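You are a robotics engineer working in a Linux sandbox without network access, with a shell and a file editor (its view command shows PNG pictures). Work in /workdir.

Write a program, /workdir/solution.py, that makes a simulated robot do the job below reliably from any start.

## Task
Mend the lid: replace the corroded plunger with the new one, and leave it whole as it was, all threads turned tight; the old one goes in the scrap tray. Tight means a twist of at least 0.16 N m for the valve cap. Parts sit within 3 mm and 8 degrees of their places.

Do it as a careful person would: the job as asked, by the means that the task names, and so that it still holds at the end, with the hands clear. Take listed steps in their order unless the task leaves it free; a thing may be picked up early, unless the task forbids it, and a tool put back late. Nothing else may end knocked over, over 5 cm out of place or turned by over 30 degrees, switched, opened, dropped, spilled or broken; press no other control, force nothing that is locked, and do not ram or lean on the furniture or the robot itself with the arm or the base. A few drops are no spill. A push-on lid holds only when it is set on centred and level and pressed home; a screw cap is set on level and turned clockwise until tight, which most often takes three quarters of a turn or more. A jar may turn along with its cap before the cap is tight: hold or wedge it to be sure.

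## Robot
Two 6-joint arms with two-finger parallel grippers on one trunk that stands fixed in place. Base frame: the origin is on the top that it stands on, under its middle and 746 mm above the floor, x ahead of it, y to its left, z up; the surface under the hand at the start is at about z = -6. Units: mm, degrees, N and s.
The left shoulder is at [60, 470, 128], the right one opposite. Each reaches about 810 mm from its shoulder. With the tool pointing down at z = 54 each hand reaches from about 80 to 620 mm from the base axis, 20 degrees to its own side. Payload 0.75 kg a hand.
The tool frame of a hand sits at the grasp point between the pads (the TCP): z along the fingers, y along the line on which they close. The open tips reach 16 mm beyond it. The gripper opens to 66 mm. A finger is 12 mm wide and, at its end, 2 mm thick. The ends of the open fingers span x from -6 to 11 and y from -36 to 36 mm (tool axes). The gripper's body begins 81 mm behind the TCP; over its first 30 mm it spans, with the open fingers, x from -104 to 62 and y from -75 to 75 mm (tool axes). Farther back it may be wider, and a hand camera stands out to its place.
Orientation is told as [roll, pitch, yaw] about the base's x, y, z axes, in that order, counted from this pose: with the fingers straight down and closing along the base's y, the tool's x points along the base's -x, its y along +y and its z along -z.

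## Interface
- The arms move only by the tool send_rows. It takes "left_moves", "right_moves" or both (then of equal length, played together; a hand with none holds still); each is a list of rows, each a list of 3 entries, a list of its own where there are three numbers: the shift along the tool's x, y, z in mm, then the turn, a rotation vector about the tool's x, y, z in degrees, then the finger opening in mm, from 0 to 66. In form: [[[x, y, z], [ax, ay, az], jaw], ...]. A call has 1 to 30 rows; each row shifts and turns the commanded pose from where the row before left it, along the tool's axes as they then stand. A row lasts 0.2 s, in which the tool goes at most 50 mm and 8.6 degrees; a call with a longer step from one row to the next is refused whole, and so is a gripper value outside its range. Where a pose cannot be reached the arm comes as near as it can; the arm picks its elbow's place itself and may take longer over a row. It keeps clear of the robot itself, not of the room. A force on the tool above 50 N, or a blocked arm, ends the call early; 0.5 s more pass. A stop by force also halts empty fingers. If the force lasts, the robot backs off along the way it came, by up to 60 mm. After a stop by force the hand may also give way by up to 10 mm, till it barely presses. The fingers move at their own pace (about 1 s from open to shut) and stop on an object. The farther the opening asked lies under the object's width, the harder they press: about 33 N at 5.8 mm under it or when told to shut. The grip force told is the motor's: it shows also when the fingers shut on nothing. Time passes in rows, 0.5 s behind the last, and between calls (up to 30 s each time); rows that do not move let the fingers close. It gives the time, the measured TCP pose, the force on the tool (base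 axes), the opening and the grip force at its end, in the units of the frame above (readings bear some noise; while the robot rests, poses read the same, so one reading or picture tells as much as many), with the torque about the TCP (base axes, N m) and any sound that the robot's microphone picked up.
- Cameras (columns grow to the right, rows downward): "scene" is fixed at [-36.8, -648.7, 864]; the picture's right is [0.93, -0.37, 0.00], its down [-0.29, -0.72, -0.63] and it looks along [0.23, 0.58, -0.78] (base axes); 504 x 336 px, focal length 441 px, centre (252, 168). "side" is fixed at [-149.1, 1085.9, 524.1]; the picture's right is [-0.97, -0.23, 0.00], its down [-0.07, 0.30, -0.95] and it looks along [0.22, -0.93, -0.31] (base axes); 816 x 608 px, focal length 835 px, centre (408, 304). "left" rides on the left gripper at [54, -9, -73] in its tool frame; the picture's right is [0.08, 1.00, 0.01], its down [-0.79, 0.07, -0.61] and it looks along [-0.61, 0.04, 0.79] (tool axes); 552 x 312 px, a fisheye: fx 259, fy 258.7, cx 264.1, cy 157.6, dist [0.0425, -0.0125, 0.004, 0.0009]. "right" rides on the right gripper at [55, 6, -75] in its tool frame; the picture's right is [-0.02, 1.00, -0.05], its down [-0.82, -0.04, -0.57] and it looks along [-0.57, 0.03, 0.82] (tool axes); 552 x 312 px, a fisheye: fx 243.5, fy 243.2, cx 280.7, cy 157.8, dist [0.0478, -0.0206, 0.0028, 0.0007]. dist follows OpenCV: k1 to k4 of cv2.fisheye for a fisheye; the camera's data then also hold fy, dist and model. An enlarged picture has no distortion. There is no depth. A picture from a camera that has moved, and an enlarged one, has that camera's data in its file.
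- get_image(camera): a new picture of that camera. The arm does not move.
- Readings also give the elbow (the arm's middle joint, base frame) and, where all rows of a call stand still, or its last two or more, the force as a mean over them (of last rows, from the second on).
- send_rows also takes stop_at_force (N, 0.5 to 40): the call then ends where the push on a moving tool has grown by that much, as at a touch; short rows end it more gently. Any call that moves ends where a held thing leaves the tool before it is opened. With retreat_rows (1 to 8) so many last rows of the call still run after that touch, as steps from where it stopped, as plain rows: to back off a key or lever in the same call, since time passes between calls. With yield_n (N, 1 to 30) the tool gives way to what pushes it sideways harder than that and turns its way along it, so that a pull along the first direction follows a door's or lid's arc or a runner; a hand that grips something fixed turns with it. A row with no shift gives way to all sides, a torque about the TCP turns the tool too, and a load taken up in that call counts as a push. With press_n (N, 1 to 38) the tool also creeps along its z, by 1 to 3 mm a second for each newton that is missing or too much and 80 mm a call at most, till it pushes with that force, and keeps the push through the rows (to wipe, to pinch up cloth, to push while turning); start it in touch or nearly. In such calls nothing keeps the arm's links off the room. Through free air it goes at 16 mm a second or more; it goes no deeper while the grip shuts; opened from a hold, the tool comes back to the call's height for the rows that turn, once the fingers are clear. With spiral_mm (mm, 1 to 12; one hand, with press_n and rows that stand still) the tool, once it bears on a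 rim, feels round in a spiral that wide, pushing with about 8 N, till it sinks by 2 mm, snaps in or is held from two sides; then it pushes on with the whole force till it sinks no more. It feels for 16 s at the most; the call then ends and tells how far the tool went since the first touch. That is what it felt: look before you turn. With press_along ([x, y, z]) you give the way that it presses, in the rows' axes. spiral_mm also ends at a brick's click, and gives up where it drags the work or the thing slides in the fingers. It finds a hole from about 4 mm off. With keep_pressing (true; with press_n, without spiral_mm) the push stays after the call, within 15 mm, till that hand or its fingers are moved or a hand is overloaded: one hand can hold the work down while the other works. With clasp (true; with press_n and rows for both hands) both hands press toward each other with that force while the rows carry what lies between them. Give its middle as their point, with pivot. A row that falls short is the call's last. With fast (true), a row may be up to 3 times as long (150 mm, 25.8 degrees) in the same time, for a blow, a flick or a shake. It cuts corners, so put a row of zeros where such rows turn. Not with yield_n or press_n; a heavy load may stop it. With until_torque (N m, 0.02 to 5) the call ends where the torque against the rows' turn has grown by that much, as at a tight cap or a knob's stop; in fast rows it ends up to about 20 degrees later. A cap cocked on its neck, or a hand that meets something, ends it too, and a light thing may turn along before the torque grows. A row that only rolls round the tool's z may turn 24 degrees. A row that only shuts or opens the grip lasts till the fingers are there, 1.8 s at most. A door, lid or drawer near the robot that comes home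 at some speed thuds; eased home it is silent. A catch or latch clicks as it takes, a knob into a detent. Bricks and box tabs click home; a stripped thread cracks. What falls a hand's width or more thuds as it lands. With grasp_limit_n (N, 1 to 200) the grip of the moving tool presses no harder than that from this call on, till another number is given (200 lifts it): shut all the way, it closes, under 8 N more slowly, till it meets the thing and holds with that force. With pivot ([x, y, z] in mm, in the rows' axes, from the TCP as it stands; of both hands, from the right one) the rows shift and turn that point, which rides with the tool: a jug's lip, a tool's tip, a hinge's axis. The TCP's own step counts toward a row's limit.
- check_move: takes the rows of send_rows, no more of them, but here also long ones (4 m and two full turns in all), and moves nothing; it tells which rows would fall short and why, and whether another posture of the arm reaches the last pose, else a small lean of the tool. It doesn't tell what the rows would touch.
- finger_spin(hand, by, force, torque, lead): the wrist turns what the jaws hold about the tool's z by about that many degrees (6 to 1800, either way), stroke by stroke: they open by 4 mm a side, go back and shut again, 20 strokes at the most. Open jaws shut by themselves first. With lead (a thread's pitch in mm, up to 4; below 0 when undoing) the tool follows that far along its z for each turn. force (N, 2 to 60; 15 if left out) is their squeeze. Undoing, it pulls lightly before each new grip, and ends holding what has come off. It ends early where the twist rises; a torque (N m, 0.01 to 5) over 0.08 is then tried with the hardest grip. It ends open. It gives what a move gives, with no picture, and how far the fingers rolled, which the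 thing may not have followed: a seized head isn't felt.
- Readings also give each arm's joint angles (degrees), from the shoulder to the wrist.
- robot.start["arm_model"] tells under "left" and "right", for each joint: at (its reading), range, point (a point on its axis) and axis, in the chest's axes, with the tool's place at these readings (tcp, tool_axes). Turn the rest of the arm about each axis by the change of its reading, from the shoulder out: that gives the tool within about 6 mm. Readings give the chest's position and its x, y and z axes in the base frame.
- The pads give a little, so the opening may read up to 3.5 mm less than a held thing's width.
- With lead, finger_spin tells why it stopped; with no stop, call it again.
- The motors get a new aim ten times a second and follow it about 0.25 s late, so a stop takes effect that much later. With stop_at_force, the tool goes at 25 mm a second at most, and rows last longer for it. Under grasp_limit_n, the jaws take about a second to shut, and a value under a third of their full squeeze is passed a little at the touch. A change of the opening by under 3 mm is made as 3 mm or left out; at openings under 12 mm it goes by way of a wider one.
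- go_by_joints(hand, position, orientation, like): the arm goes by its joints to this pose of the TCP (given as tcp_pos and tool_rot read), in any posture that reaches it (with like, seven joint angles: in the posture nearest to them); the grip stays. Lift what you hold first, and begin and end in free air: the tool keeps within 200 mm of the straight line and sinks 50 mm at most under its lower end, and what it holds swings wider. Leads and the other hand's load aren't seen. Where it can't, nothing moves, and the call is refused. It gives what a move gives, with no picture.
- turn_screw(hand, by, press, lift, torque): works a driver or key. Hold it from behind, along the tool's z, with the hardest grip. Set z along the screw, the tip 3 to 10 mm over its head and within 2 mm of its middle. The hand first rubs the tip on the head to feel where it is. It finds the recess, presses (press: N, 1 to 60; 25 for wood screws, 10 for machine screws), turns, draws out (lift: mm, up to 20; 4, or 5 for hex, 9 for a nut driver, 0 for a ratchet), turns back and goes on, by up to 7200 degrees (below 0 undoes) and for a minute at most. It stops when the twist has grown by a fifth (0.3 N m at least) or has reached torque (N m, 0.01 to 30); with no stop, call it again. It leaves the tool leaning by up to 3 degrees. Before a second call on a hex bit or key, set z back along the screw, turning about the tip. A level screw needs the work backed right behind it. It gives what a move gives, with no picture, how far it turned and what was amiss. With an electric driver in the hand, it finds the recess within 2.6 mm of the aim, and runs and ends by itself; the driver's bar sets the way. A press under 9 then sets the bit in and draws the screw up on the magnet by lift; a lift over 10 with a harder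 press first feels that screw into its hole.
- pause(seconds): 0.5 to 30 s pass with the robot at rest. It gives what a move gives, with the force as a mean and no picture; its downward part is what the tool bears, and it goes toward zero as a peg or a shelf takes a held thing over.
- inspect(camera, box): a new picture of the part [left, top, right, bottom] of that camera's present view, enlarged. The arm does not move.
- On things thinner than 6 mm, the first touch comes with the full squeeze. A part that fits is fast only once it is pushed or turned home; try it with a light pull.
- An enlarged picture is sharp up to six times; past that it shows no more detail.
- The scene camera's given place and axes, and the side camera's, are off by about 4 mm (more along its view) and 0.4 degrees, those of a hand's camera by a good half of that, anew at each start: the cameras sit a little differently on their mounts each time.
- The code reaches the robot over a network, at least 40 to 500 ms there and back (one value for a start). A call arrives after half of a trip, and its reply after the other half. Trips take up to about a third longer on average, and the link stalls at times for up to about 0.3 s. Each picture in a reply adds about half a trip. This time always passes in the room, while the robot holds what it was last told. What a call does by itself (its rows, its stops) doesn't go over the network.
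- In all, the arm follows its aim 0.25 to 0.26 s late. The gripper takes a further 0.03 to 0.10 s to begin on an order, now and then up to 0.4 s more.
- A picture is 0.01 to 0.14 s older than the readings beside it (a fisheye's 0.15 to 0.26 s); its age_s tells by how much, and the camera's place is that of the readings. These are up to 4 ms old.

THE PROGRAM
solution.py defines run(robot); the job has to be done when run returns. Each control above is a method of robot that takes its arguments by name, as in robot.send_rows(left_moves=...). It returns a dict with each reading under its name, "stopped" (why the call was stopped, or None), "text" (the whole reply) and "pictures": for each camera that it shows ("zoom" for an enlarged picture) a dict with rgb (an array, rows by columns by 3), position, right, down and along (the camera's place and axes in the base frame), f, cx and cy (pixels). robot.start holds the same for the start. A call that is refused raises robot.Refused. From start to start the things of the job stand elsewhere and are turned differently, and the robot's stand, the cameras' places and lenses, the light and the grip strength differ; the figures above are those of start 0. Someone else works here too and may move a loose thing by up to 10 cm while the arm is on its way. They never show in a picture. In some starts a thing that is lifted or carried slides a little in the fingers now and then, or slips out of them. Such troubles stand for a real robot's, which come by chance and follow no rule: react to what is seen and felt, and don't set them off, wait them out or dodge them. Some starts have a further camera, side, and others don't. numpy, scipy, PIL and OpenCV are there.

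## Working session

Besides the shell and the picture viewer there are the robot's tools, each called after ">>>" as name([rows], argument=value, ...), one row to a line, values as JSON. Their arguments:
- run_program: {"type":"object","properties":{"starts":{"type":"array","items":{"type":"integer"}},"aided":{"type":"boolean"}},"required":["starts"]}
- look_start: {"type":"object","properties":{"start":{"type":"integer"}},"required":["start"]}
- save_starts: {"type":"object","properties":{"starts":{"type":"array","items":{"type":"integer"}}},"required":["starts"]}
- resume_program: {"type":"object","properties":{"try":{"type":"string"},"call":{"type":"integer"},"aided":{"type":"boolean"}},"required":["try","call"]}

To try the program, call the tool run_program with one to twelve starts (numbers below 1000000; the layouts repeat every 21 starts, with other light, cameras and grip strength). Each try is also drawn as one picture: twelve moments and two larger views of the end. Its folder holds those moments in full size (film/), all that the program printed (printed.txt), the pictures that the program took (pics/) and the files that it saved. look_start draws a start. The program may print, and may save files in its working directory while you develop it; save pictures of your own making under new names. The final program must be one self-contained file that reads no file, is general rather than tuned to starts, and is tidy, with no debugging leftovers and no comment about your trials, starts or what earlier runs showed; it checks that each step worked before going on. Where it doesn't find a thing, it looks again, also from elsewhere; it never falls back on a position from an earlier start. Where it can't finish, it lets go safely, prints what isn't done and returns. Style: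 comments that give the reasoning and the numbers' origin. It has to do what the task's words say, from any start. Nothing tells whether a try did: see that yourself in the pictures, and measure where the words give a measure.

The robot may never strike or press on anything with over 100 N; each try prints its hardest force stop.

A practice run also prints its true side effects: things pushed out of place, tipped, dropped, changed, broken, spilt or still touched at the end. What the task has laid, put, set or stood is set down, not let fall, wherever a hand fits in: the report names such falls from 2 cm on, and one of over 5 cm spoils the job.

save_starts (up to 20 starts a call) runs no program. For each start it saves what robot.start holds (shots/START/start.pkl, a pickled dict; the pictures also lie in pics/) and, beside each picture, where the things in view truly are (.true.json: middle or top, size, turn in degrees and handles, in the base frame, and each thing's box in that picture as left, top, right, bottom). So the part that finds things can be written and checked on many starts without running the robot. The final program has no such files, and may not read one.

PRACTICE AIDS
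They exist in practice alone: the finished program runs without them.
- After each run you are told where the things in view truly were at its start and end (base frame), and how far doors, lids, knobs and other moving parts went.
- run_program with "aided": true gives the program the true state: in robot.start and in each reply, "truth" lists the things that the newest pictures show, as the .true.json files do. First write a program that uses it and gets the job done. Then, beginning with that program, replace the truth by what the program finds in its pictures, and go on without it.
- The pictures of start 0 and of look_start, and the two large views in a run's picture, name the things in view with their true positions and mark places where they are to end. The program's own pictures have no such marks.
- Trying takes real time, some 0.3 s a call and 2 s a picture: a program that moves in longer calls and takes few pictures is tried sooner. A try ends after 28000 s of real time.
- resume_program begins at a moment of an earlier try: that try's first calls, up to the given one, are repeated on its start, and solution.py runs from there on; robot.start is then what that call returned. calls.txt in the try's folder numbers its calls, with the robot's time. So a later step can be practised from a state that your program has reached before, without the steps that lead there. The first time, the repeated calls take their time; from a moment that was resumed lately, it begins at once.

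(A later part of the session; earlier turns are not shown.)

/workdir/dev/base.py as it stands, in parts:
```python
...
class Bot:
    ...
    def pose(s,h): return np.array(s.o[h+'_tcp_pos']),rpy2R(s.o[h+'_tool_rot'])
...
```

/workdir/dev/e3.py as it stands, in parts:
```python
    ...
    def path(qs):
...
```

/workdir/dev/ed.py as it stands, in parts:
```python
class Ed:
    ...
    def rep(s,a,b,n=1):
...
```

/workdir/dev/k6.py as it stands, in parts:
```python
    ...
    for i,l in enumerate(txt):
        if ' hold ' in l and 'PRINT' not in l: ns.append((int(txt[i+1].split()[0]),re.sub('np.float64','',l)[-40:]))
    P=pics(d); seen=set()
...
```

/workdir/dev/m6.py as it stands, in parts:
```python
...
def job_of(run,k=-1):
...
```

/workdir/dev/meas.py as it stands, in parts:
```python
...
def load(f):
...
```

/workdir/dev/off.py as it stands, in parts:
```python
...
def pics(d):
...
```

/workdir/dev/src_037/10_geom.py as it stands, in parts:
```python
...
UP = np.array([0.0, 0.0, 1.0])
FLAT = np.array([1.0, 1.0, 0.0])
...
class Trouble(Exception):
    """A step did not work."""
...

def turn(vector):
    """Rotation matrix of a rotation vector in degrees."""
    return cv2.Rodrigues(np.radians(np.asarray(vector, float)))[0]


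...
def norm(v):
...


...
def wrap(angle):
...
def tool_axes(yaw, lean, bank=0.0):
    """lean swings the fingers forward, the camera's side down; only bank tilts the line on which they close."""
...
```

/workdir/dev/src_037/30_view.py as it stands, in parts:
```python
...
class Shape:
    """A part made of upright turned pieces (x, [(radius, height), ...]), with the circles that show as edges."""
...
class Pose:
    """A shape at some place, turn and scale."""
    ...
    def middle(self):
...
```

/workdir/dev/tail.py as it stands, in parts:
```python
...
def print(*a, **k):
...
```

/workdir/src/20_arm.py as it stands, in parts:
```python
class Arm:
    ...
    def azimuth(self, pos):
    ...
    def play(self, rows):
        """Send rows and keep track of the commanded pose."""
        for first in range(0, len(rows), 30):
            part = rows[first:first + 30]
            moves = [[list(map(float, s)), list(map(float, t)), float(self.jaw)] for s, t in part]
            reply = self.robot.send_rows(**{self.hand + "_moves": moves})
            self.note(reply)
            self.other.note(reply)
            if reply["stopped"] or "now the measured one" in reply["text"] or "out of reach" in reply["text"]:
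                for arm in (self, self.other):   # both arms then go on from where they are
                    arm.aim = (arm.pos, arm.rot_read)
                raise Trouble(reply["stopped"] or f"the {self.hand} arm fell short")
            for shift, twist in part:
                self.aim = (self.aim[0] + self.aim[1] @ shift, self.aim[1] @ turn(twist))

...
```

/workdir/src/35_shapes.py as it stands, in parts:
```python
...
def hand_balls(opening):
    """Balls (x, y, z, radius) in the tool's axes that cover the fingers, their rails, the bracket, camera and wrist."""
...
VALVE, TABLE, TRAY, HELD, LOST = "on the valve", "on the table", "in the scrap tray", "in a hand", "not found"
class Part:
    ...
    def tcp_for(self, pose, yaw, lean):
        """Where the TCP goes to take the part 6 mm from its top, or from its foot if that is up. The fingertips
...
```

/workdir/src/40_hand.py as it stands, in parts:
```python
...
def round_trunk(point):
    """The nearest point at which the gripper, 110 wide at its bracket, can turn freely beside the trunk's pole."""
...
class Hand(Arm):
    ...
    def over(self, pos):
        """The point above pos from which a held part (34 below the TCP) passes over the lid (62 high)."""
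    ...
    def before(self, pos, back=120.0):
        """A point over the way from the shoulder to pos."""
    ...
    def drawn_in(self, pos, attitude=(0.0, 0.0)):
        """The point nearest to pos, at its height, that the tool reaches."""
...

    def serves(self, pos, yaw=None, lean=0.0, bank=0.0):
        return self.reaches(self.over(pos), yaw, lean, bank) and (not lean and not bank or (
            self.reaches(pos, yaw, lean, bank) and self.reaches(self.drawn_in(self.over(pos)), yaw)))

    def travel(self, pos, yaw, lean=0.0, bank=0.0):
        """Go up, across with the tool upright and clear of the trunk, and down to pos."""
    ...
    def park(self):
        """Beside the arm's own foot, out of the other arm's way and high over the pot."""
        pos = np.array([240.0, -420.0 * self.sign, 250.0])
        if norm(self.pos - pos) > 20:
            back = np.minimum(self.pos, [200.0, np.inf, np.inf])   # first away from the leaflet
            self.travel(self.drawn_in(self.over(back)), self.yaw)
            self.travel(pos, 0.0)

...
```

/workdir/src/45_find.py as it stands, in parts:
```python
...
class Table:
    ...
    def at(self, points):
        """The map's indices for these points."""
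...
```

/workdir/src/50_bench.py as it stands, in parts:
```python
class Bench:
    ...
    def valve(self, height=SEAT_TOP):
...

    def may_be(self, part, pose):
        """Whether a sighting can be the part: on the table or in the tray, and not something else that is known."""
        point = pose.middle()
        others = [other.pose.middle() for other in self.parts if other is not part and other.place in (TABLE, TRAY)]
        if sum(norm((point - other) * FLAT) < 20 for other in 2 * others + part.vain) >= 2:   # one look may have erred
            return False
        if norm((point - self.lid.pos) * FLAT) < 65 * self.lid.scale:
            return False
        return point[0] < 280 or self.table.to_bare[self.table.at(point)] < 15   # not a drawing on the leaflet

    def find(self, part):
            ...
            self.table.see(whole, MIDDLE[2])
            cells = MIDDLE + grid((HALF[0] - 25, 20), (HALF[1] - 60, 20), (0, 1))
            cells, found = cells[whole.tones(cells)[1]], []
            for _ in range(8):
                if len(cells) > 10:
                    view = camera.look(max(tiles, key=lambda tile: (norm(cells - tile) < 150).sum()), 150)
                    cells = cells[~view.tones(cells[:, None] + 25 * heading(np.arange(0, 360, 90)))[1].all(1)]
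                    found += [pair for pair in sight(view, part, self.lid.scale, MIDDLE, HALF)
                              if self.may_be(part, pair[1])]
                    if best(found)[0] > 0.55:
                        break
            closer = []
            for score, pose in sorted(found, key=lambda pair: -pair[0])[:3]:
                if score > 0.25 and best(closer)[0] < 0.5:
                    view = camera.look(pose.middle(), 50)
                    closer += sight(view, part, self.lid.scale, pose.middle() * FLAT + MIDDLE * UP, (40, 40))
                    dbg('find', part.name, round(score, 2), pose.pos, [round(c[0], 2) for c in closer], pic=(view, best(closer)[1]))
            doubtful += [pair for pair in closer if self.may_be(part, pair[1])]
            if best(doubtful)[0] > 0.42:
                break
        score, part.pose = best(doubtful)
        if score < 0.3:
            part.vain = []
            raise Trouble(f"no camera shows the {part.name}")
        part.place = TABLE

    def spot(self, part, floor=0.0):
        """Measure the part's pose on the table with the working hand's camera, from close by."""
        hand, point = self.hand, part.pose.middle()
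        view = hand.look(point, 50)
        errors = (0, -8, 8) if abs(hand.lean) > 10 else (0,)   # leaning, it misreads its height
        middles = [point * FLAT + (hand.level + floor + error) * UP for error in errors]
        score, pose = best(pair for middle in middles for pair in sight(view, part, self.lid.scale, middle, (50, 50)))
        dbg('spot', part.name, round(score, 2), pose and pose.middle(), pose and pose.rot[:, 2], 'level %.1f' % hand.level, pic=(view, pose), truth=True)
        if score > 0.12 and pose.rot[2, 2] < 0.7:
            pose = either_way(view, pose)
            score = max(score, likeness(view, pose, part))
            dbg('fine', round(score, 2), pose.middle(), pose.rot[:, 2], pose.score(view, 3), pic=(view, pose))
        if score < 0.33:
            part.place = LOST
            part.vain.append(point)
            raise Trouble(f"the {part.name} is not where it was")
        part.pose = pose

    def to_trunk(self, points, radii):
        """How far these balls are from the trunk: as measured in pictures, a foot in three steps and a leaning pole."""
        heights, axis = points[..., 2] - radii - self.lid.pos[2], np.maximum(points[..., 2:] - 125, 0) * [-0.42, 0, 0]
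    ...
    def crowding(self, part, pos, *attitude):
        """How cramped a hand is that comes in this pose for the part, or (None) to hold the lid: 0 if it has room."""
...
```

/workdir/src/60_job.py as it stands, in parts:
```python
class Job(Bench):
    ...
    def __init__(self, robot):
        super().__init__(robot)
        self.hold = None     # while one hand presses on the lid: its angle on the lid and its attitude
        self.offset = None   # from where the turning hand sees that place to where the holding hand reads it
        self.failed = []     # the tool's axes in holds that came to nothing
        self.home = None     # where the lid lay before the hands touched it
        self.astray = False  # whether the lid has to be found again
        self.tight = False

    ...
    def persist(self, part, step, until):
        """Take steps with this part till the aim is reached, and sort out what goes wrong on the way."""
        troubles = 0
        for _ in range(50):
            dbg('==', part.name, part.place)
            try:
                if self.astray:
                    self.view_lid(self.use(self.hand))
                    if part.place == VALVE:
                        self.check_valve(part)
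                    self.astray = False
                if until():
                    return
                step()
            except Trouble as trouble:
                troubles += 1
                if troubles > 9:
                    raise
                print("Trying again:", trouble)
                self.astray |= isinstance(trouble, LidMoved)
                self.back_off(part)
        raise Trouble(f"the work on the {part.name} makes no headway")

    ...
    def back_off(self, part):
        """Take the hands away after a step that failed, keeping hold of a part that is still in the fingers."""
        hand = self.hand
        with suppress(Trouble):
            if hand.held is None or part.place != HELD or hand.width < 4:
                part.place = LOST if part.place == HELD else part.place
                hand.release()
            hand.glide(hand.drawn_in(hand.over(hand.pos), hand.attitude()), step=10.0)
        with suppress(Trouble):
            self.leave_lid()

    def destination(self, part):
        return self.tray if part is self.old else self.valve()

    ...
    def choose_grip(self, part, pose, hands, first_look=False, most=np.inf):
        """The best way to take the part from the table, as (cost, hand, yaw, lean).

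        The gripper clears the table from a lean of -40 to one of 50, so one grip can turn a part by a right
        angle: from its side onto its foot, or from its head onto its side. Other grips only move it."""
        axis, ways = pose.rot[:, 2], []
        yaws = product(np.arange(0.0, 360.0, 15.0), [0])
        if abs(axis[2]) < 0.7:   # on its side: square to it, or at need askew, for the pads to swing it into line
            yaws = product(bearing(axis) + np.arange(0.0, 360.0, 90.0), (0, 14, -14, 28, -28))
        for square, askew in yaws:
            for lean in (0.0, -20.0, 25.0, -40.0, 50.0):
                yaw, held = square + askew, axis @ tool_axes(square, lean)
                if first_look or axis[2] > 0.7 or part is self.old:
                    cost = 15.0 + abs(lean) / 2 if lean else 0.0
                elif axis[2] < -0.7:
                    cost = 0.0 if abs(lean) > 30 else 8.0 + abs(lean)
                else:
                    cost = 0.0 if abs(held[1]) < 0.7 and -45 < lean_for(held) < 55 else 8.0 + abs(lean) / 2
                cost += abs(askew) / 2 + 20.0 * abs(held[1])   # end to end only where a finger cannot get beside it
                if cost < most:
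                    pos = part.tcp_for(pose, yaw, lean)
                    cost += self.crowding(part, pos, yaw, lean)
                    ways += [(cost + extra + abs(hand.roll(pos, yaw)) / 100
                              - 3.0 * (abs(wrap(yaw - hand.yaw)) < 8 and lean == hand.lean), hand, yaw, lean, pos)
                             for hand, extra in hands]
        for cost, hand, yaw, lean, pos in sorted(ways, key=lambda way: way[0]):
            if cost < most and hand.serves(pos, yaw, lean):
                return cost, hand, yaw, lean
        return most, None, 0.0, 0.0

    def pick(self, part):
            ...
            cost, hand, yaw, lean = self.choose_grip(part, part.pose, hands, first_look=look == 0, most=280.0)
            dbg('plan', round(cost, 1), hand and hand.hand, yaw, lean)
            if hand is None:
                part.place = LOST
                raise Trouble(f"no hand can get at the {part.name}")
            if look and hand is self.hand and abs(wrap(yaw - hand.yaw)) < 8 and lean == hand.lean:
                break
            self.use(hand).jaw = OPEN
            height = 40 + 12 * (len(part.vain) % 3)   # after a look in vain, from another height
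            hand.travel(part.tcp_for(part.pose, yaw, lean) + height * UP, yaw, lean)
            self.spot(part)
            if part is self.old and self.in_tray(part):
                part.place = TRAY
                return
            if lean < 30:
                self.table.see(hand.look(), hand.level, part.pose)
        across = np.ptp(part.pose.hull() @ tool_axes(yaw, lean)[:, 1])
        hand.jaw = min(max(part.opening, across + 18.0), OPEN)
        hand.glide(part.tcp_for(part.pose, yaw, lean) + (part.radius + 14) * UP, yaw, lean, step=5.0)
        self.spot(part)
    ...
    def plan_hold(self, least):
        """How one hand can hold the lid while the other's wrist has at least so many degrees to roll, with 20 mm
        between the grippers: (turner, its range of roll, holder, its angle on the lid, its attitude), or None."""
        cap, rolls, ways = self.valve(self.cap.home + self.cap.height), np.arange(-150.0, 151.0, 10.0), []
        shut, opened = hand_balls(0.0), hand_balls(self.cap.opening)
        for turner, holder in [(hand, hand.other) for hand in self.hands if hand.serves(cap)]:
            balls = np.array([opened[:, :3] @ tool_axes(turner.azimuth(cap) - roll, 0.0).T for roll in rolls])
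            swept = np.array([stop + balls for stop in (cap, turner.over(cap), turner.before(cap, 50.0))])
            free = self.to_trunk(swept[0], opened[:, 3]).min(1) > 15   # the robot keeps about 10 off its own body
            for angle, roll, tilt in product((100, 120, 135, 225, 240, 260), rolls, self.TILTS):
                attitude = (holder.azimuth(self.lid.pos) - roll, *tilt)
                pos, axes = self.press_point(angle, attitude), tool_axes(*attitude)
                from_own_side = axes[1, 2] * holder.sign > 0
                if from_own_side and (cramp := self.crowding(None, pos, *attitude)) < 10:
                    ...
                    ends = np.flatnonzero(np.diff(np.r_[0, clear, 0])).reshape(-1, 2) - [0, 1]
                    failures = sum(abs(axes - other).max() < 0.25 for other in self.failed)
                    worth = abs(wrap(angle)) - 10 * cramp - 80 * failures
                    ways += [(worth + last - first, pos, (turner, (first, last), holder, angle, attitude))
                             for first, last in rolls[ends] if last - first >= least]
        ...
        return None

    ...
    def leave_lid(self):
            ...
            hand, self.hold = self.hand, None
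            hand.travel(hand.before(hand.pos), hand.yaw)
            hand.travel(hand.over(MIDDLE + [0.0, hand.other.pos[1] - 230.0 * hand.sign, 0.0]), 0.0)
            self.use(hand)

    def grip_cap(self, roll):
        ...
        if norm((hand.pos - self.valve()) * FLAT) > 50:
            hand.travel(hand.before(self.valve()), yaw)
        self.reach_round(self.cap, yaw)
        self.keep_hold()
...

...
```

View /workdir/dev/a.png

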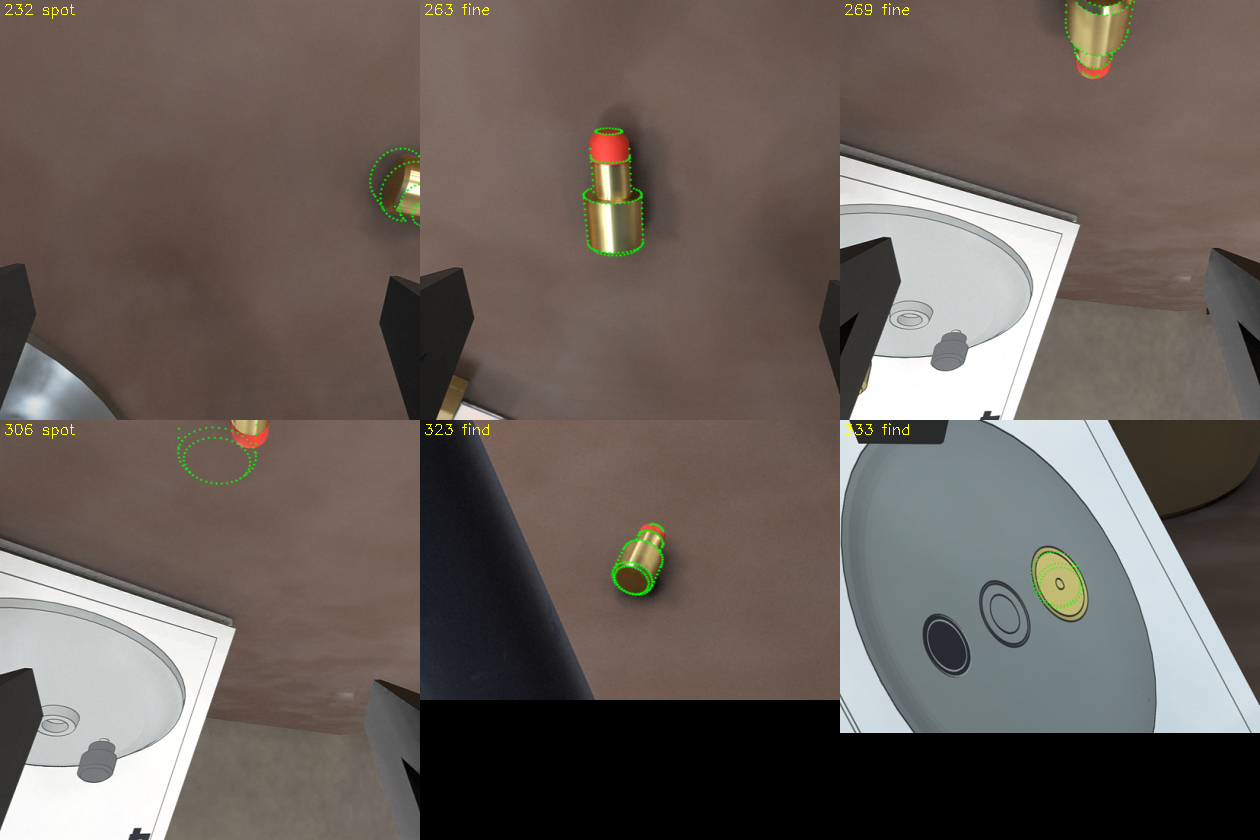

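```bash
cd /workdir && cat > dev/p3.py <<'EOF'
__name__='x'
exec(open('/workdir/dev/m6.py').read())
for run in sys.argv[1:]:
    j,T=job_of(run,-1); self=j
    cap = self.valve(self.cap.home + self.cap.height); t=j.hands[1]
    balls=hand_balls(j.cap.opening); R=np.arange(-150,151,20)
    print(run,cap); print('      ',R)
    for pos in (cap,t.over(cap),t.before(cap,50),t.before(cap,85),t.before(cap,120)):
        print('      ',np.array([round(j.to_trunk(pos+balls[:,:3]@tool_axes(t.azimuth(cap)-r,0).T,balls[:,3]).min()) for r in R]),pos)
EOF
python dev/p3.py 039_start41 039_start83 036_start93 039_start98; grep -E "hold |slide" runs/039_start83/dbg.txt | sed -E 's/np.float64//g' | cut -c1-120
```

```text
039_start41 [67.51 89.15 55.46]
       [-150 -130 -110  -90  -70  -50  -30  -10   10   30   50   70   90  110  130  150]
       [-7 -7  5 24 13 11 19 28 34 24 25 34 24 15 11 16] [67.51 89.15 55.46]
       [ 9  9 12 33 32 29 34 45 57 47 44 52 42 33 29 34] [ 67.51  89.15 102.  ]
       [  6 -17 -17 -13  12   1  -4   1  12  24  19  15  23  11   1  -4] [ 66.83  39.15 102.  ]
       [  0   0 -25 -25 -18   7  -6 -14 -11  -2  10  11   7  15   5  -6] [ 66.35   4.16 102.  ]
       [ -8   0   2 -21 -21 -15  12   4  -6  -8   0  10  16  11  19  16] [ 65.87 -30.84 102.  ]
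039_start83 [86.42 84.65 55.46]
       [-150 -130 -110  -90  -70  -50  -30  -10   10   30   50   70   90  110  130  150]
       [ 5  5  9 31 25 20 25 34 43 36 33 41 36 28 20 22] [86.42 84.65 55.46]
       [23 21 21 38 44 39 41 51 62 60 55 60 54 45 39 41] [ 86.42  84.65 102.  ]
       [21 -1 -2 -2 19 17 10 12 21 33 35 29 35 26 17 10] [ 84.05  34.7  102.  ]
       [13 11 -9 -9 -6 18 10  2  4 12 23 27 22 30 20 10] [ 82.39  -0.26 102.  ]
       [ 8 16 11 -7 -7  0 25 16  8  8 16 26 30 27 34 27] [ 80.74 -35.22 102.  ]
036_start93 [98.81 92.02 58.62]
       [-150 -130 -110  -90  -70  -50  -30  -10   10   30   50   70   90  110  130  150]
       [21 20 24 44 39 34 38 47 57 52 50 57 50 41 34 36] [98.81 92.02 58.62]
       [38 36 36 52 59 54 56 65 76 74 70 75 68 59 54 56] [ 98.81  92.02 104.  ]
       [29 11 11 13 34 29 24 27 35 47 47 43 49 38 29 24] [ 95.37  42.14 104.  ]
       [27 15  0  0  9 29 18 13 17 25 37 36 35 39 27 18] [ 92.97   7.22 104.  ]
       [18 27 11  0  0 14 31 19 15 18 26 37 36 36 41 29] [ 90.56 -27.69 104.  ]
039_start98 [125.07  60.94  57.01]
       [-150 -130 -110  -90  -70  -50  -30  -10   10   30   50   70   90  110  130  150]
       [34 25 25 35 50 40 38 45 54 64 55 56 61 52 42 38] [125.07  60.94  57.01]
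       [53 42 42 50 69 61 58 63 72 83 78 78 80 69 61 58] [125.07  60.94 102.  ]
       [54 34 25 25 36 51 42 39 44 52 64 60 61 61 50 42] [118.99  11.31 102.  ]
       [42 46 26 24 24 41 46 38 37 43 52 63 57 60 57 46] [114.73 -23.43 102.  ]
       [44 51 42 28 28 33 54 51 44 45 52 61 66 63 69 62] [110.48 -58.17 102.  ]
40 62s slide [ 26. -15.  -0.] 
55 86s hold right ((-110.0), (150.0)) 225 ((-207.43760686381944), -28.0, 28.0) 
494 784s hold right ((-100.0), (150.0)) 225 ((-206.22794242492222), -28.0, 28.0) 
713 1106s slide [-35.   30.5  -0. ] 
```

```bash
cd /workdir && python - <<'EOF'
exec(open('/workdir/dev/ed.py').read())
with Ed('10_geom.py') as e:
    e.rep('''def turn(vector):
''','''class Blocked(Trouble):
    """The hand has met something."""


def turn(vector):
''')
with Ed('20_arm.py') as e:
    e.rep('''                raise Trouble(reply["stopped"] or f"the {self.hand} arm fell short")
''','''                reason = (reply["stopped"] or f"the {self.hand} arm fell short").split(";")[0]
                raise (Blocked if "force" in reason or "block" in reason else Trouble)(reason)
''')
with Ed('50_bench.py') as e:
    e.rep('''    def may_be(self, part, pose):
''','''    def may_be(self, part, pose, view):
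''')
    e.rep('''        return point[0] < 280 or self.table.to_bare[self.table.at(point)] < 15   # not a drawing on the leaflet
''','''        # Far out, where the leaflet stands, the view has to pass over bare table, or it may end on a drawing.
        ray = point + np.outer(np.arange(0.0, 200.0, 4.0) / (view.eye - point)[2], view.eye - point)
        return ((ray[:, 0] < 280) | (self.table.to_bare[self.table.at(ray)] < 15)).all()
''')
    e.rep('''                              if self.may_be(part, pair[1])]
''','''                              if self.may_be(part, pair[1], whole)]
''')
    e.rep('''closer if self.may_be(part, pair[1])]
''','''closer if self.may_be(part, pair[1], whole)]
''')
    e.rep('''            raise Trouble(f"the {part.name} is not where it was")
        part.pose = pose
''','''            raise Trouble(f"the {part.name} is not where it was")
        if score > 0.5:   # beyond doubt: earlier looks at this place erred
            part.vain = [other for other in part.vain if norm((other - point) * FLAT) > 30]
        part.pose = pose
''')
with Ed('60_job.py') as e:
    e.rep('''        self.failed = []     # the tool's axes in holds that came to nothing
''','''        self.failed = []     # the tool's axes in grips and holds that came to nothing
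''')
    e.rep('''                troubles += 1
                if troubles > 9:
                    raise
                print("Trying again:", trouble)
                self.astray |= isinstance(trouble, LidMoved)
''','''                troubles += 5 if isinstance(trouble, Blocked) else 1   # a second knock ends the work
                if troubles > 9:
                    raise
                print("Trying again:", trouble)
                self.astray |= isinstance(trouble, LidMoved)
                if isinstance(trouble, Blocked) and part.place == TABLE:   # it may not have been the part at all
                    part.place, part.vain = LOST, part.vain + 2 * [part.pose.middle()]
''')
    e.rep('''    def destination(self, part):
''','''    def failures(self, axes):
        """How often a try with about these tool axes (15 degrees) has failed: the next one should differ."""
        return sum(abs(axes - other).max() < 0.25 for other in self.failed)

    def destination(self, part):
''')
    e.rep('''                    failures = sum(abs(axes - other).max() < 0.25 for other in self.failed)
                    worth = abs(wrap(angle)) - 10 * cramp - 80 * failures
''','''                    worth = abs(wrap(angle)) - 10 * cramp - 80 * self.failures(axes)
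''')
    e.rep('''                    cost += self.crowding(part, pos, yaw, lean)
                    ways +=''','''                    cost += self.crowding(part, pos, yaw, lean) + 10.0 * self.failures(tool_axes(yaw, lean))
                    ways +=''')
    e.rep('''            height = 40 + 12 * (len(part.vain) % 3)   # after a look in vain, from another height
            hand.travel(part.tcp_for(part.pose, yaw, lean) + height * UP, yaw, lean)
            self.spot(part)
''','''            height = 32 if lean > 30 else 40   # leaning so, the camera would lose the part from any higher
            with self.attempt(yaw, lean):
                hand.travel(part.tcp_for(part.pose, yaw, lean) + height * UP, yaw, lean)
                self.spot(part)
''')
    e.rep('''            hand.travel(hand.before(hand.pos), hand.yaw)
''','''            hand.travel(round_trunk(hand.before(hand.pos)), hand.yaw)
''')
    e.rep('''            hand.travel(hand.before(self.valve()), yaw)
''','''            hand.travel(round_trunk(hand.before(self.valve())), yaw)
''')
EOF
grep -n "failed" src/*.py; grep -h -o -E "stopped in row [0-9]+ \((left|right) hand\): [a-z ]+" runs/*/printed.txt runs/*/dbg.txt 2>/dev/null | sed -E 's/.*: //' | sort | uniq -c
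```

```text
src/60_job.py:12:        self.failed = []     # the tool's axes in grips and holds that came to nothing
src/60_job.py:73:        """Take the hands away after a step that failed, keeping hold of a part that is still in the fingers."""
src/60_job.py:84:        """How often a try with about these tool axes (15 degrees) has failed: the next one should differ."""
src/60_job.py:85:        return sum(abs(axes - other).max() < 0.25 for other in self.failed)
src/60_job.py:415:        self.failed.append(tool_axes(*attitude))   # till it has served
src/60_job.py:480:                self.failed.pop()
     30 the force on the tool passed its limit at 
     51 the held thing left the tool
     20 the torque grew by the amount asked
```

```bash
cd /workdir && diff -r dev/src_037 src | grep -E '^(diff|[<>])' | grep -v -E '^<' | cut -c1-150 | tail -70; grep -n "attempt" src/*.py; sed -n '/def pick/,/def choose_spot/p' src/60_job.py; grep -h -i -o -E ".{0,60}block.{0,60}" runs/*/printed.txt runs/*/dbg.txt 2>/dev/null | sort | uniq -c | head
```

```text
>             for back in (4, 14, 28, 50, 75)]
>     half += [(0, 55, -95, 22), (-80, 14, -102, 26), (52, 0, -80, 12)]
>     half += [(0, 0, -125, 32), (0, 0, -165, 32), (0, 0, -205, 40)]
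diff -r dev/src_037/40_hand.py src/40_hand.py
>             legs = [(self.drawn_in(self.over(self.pos), now), now, None),
>                     (leave, (self.yaw, 0.0, 0.0), None),
>                     (round_trunk(leave), (self.yaw, 0.0, 0.0), None),
>                     (round_trunk(arrive), (yaw, 0.0, 0.0), round_trunk),
>                     (arrive, (yaw, 0.0, 0.0), None),
>                     (self.drawn_in(self.over(pos), then), then, None)]
>         shifts, found = grid((6, 0.6), (1.2, 0.6), (8, 0.8)), []
>             score, pose = self.held.nudged(0, [0, swing, 0], middle).search(view, shifts, 0.5)
diff -r dev/src_037/45_find.py src/45_find.py
>     glare = light > np.clip(1.8 * np.median(light[6:][seen[6:]]), 170, 240)
>     share = np.maximum(share, 0.5 * glare)   # a highlight has no colour: it counts half
>     return float(share[:4].mean() - share[4:6].mean())
>         bare = (np.ptp(off, axis=-1) < 0.2) & (-0.7 < light) & (light < 0.45)
>         bare &= edge < 0.03 + 2 * np.median(edge[sample])
diff -r dev/src_037/50_bench.py src/50_bench.py
>         heights = self.hand.level + np.array([0, 6, -6, 12, -12])   # what the arm reads changes with its posture
>     def may_be(self, part, pose, view):
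>         # Far out, where the leaflet stands, the view has to pass over bare table, or it may end on a drawing.
>         ray = point + np.outer(np.arange(0.0, 200.0, 4.0) / (view.eye - point)[2], view.eye - point)
>         return ((ray[:, 0] < 280) | (self.table.to_bare[self.table.at(ray)] < 15)).all()
>                     cells = cells[~view.tones(cells[:, None] + 25 * heading(np.arange(0, 360, 90)))[1].all(1)]
>                     found += [pair for pair in sight(view, part, self.lid.scale, MIDDLE, HALF)
>                               if self.may_be(part, pair[1], whole)]
>             doubtful += [pair for pair in closer if self.may_be(part, pair[1], whole)]
>         errors = (0, -8, 8) if abs(hand.lean) > 10 else (0,)   # leaning, it misreads its height
>         middles = [point * FLAT + (hand.level + floor + error) * UP for error in errors]
>         score, pose = best(pair for middle in middles for pair in sight(view, part, self.lid.scale, middle, (50, 50)))
>         if score > 0.5:   # beyond doubt: earlier looks at this place erred
>             part.vain = [other for other in part.vain if norm((other - point) * FLAT) > 30]
>     def to_trunk(self, points, radii):
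>         """How far these balls are from the trunk: as measured in pictures, a foot in three steps and a leaning pole."""
>         heights, axis = points[..., 2] - radii - self.lid.pos[2], np.maximum(points[..., 2:] - 125, 0) * [-0.42, 0, 0]
>         girth = np.interp(heights, [55, 60, 75, 80, 125, 135], [55, 42, 42, 33, 33, 20])
>         return norm((points - axis) * FLAT) - girth - radii
> 
>         """How cramped a hand is that comes in this pose for the part, or (None) to hold the lid: 0 if it has room."""
>         tall = np.minimum(self.to_trunk(points, radii), self.table.to_tall[cells] - radii)
diff -r dev/src_037/60_job.py src/60_job.py
>         self.failed = []     # the tool's axes in grips and holds that came to nothing
>                 troubles += 5 if isinstance(trouble, Blocked) else 1   # a second knock ends the work
>                 if isinstance(trouble, Blocked) and part.place == TABLE:   # it may not have been the part at all
>                     part.place, part.vain = LOST, part.vain + 2 * [part.pose.middle()]
>     def failures(self, axes):
>         """How often a try with about these tool axes (15 degrees) has failed: the next one should differ."""
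>         return sum(abs(axes - other).max() < 0.25 for other in self.failed)
> 
>         hand, pos, across = self.hand, self.valve() + 20 * UP, self.lid.rot[:, 0]
>         return self.easiest_yaw(part, pos, lambda yaw: 5 * abs(heading(yaw) @ across) + abs(hand.roll(pos, yaw)) / 40)
>                     cost += self.crowding(part, pos, yaw, lean) + 10.0 * self.failures(tool_axes(yaw, lean))
>             height = 32 if lean > 30 else 40   # leaning so, the camera would lose the part from any higher
>             with self.attempt(yaw, lean):
>                 hand.travel(part.tcp_for(part.pose, yaw, lean) + height * UP, yaw, lean)
>                 self.spot(part)
>             free = self.to_trunk(swept[0], opened[:, 3]).min(1) > 15   # the robot keeps about 10 off its own body
>                 from_own_side = axes[1, 2] * holder.sign > 0
>                 if from_own_side and (cramp := self.crowding(None, pos, *attitude)) < 10:
>                     clear = free & (gaps.min((0, 2)) > 20)
>                     ends = np.flatnonzero(np.diff(np.r_[0, clear, 0])).reshape(-1, 2) - [0, 1]
>                     worth = abs(wrap(angle)) - 10 * cramp - 80 * self.failures(axes)
>         """End the hold. The turning hand gives way first, as beside it the other has no room to straighten up:
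>         its gripper spans 75 sideways and the other's up to 110. It stays low, for it may carry the cap."""
>             hand.travel(round_trunk(hand.before(hand.pos)), hand.yaw)
>             hand.travel(hand.over(MIDDLE + [0.0, hand.other.pos[1] - 230.0 * hand.sign, 0.0]), 0.0)
>             hand.travel(round_trunk(hand.before(self.valve())), yaw)
>         # Off its thread the cap stands 5 high; the camera errs by up to 3.
>         if not self.check_valve(self.cap) or self.cap.rise > 3.6:
src/50_bench.py:77:        for attempt in range(2):
src/50_bench.py:78:            if attempt:
src/60_job.py:173:            with self.attempt(yaw, lean):
    def pick(self, part):
        """Take a part from the table. It is looked at afresh at each stop, as someone may have moved it."""
        hands = [(hand, 12.0 * (not self.delivers(hand, part)) + norm(part.pose.pos - hand.shoulder) / 100)
                 for hand in self.hands]
        for look in range(5):
            cost, hand, yaw, lean = self.choose_grip(part, part.pose, hands, first_look=look == 0, most=280.0)
            dbg('plan', round(cost, 1), hand and hand.hand, yaw, lean)
            if hand is None:
                part.place = LOST
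                raise Trouble(f"no hand can get at the {part.name}")
            if look and hand is self.hand and abs(wrap(yaw - hand.yaw)) < 8 and lean == hand.lean:
                break
            self.use(hand).jaw = OPEN
            height = 32 if lean > 30 else 40   # leaning so, the camera would lose the part from any higher
            with self.attempt(yaw, lean):
                hand.travel(part.tcp_for(part.pose, yaw, lean) + height * UP, yaw, lean)
                self.spot(part)
            if part is self.old and self.in_tray(part):
                part.place = TRAY
                return
            if lean < 30:
                self.table.see(hand.look(), hand.level, part.pose)
        across = np.ptp(part.pose.hull() @ tool_axes(yaw, lean)[:, 1])
        hand.jaw = min(max(part.opening, across + 18.0), OPEN)
        hand.glide(part.tcp_for(part.pose, yaw, lean) + (part.radius + 14) * UP, yaw, lean, step=5.0)
        self.spot(part)
        pos = part.tcp_for(part.pose, yaw, lean)
        if norm((pos - hand.pos) * FLAT) > 9:
            raise Trouble(f"the {part.name} has moved")
        if abs(part.pose.rot[2, 2]) > 0.7:
            hand.settle(pos)
        else:   # the fingertips have to get under the middle of a part that lies on its side: feel for the table
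            hand.settle(pos + 4 * UP)
            hand.lower(pos - 7 * UP)
        hand.grip(part.pose)
        part.place, part.pose = HELD, None
        hand.glide(hand.pos + 30 * UP, step=6.0)
        hand.check_load()

    def choose_spot(self, part, lean):
```

```bash
cd /workdir && python - <<'EOF'
exec(open('/workdir/dev/ed.py').read())
with Ed('60_job.py') as e:
    e.rep('''            with self.attempt(yaw, lean):
                hand.travel(part.tcp_for(part.pose, yaw, lean) + height * UP, yaw, lean)
                self.spot(part)
''','''            if look == 0 and part.pose.pos[0] > 260:
                hand.travel(hand.inside(part.pose.pos), 0.0)
            hand.travel(part.tcp_for(part.pose, yaw, lean) + height * UP, yaw, lean)
            self.spot(part)
''')
    e.rep('''        hand = self.hand
        with suppress(Trouble):
            if hand.held is None or part.place != HELD or hand.width < 4:
''','''        hand = self.hand
        self.failed.append(hand.rot)
        with suppress(Trouble):
            if hand.held is None or part.place != HELD or hand.width < 4:
''')
with Ed('40_hand.py') as e:
    e.rep('''            back = np.minimum(self.pos, [200.0, np.inf, np.inf])   # first away from the leaflet
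            self.travel(self.drawn_in(self.over(back)), self.yaw)
''','''            self.travel(self.inside(self.pos), self.yaw)
''')
    e.rep('''    def serves(self, pos, yaw=None, lean=0.0, bank=0.0):
''','''    def inside(self, pos):
        """The nearest point over the table's inner half. Ways along that half pass neither the leaflet nor the pot."""
        return self.drawn_in(self.over(np.minimum(pos, [200.0, np.inf, np.inf])))

    def serves(self, pos, yaw=None, lean=0.0, bank=0.0):
''')
EOF
dev/build.sh; cat > dev/p4.py <<'EOF'
__name__='x'
exec(open('/workdir/dev/m6.py').read())
# would may_be accept the logged sightings?  (map as at the last hold)
tot=0
for d in sorted(glob.glob('runs/03[4-9]_start*')):
    if not os.path.exists(d+'/maps.pkl') or not os.path.exists(d+'/pics.pkl'): continue
    j,T=job_of(d[5:],-1)
    for n,tag,rgb,clear,eye,axes,focal,centre,bend,poses,TT in pickle.load(open(d+'/pics.pkl','rb')):
        if tag=='find' and poses[0]:
            p=Pose(Shape(*poses[0][:3]),*poses[0][3:]); tot+=1
            if p.middle()[0]>270:
                v=type('V',(),{'eye':eye})
                dist=min(norm((np.array(TT[k]['centre'])-p.middle())*FLAT) for k in('new plunger','valve cap') if k in TT)
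                print(d[5:],n,p.middle().round(),'eye',eye.round(),'true dist',round(dist),'accept',j.may_be(j.new,p,v))
print(tot)
EOF
python dev/p4.py
```

```text
1810 solution.py
034_start49 448 [ 342. -177.   11.] eye [-288.  481.  670.] true dist 33 accept True
035_start63 300 [337.  55.   1.] eye [-322.  571. 1088.] true dist 8 accept True
039_start86 248 [280. 220.   1.] eye [-414. -294.  724.] true dist 13 accept True
039_start86 249 [280. 220.   1.] eye [-414. -294.  724.] true dist 13 accept True
039_start86 250 [280. 220.   1.] eye [-414. -294.  724.] true dist 13 accept True
039_start86 260 [280. 228.   2.] eye [134. 834. 360.] true dist 5 accept True
039_start86 286 [280. 220.   1.] eye [-414. -294.  724.] true dist 13 accept True
039_start86 297 [280. 228.   2.] eye [134. 834. 360.] true dist 5 accept True
039_start86 323 [282. 221.   1.] eye [-414. -294.  724.] true dist 13 accept True
039_start86 333 [ 355. -297.    1.] eye [134. 834. 360.] true dist 319 accept False
039_start86 334 [ 355. -297.    1.] eye [134. 834. 360.] true dist 319 accept False
039_start86 335 [ 355. -297.    1.] eye [134. 834. 360.] true dist 319 accept False
128
```

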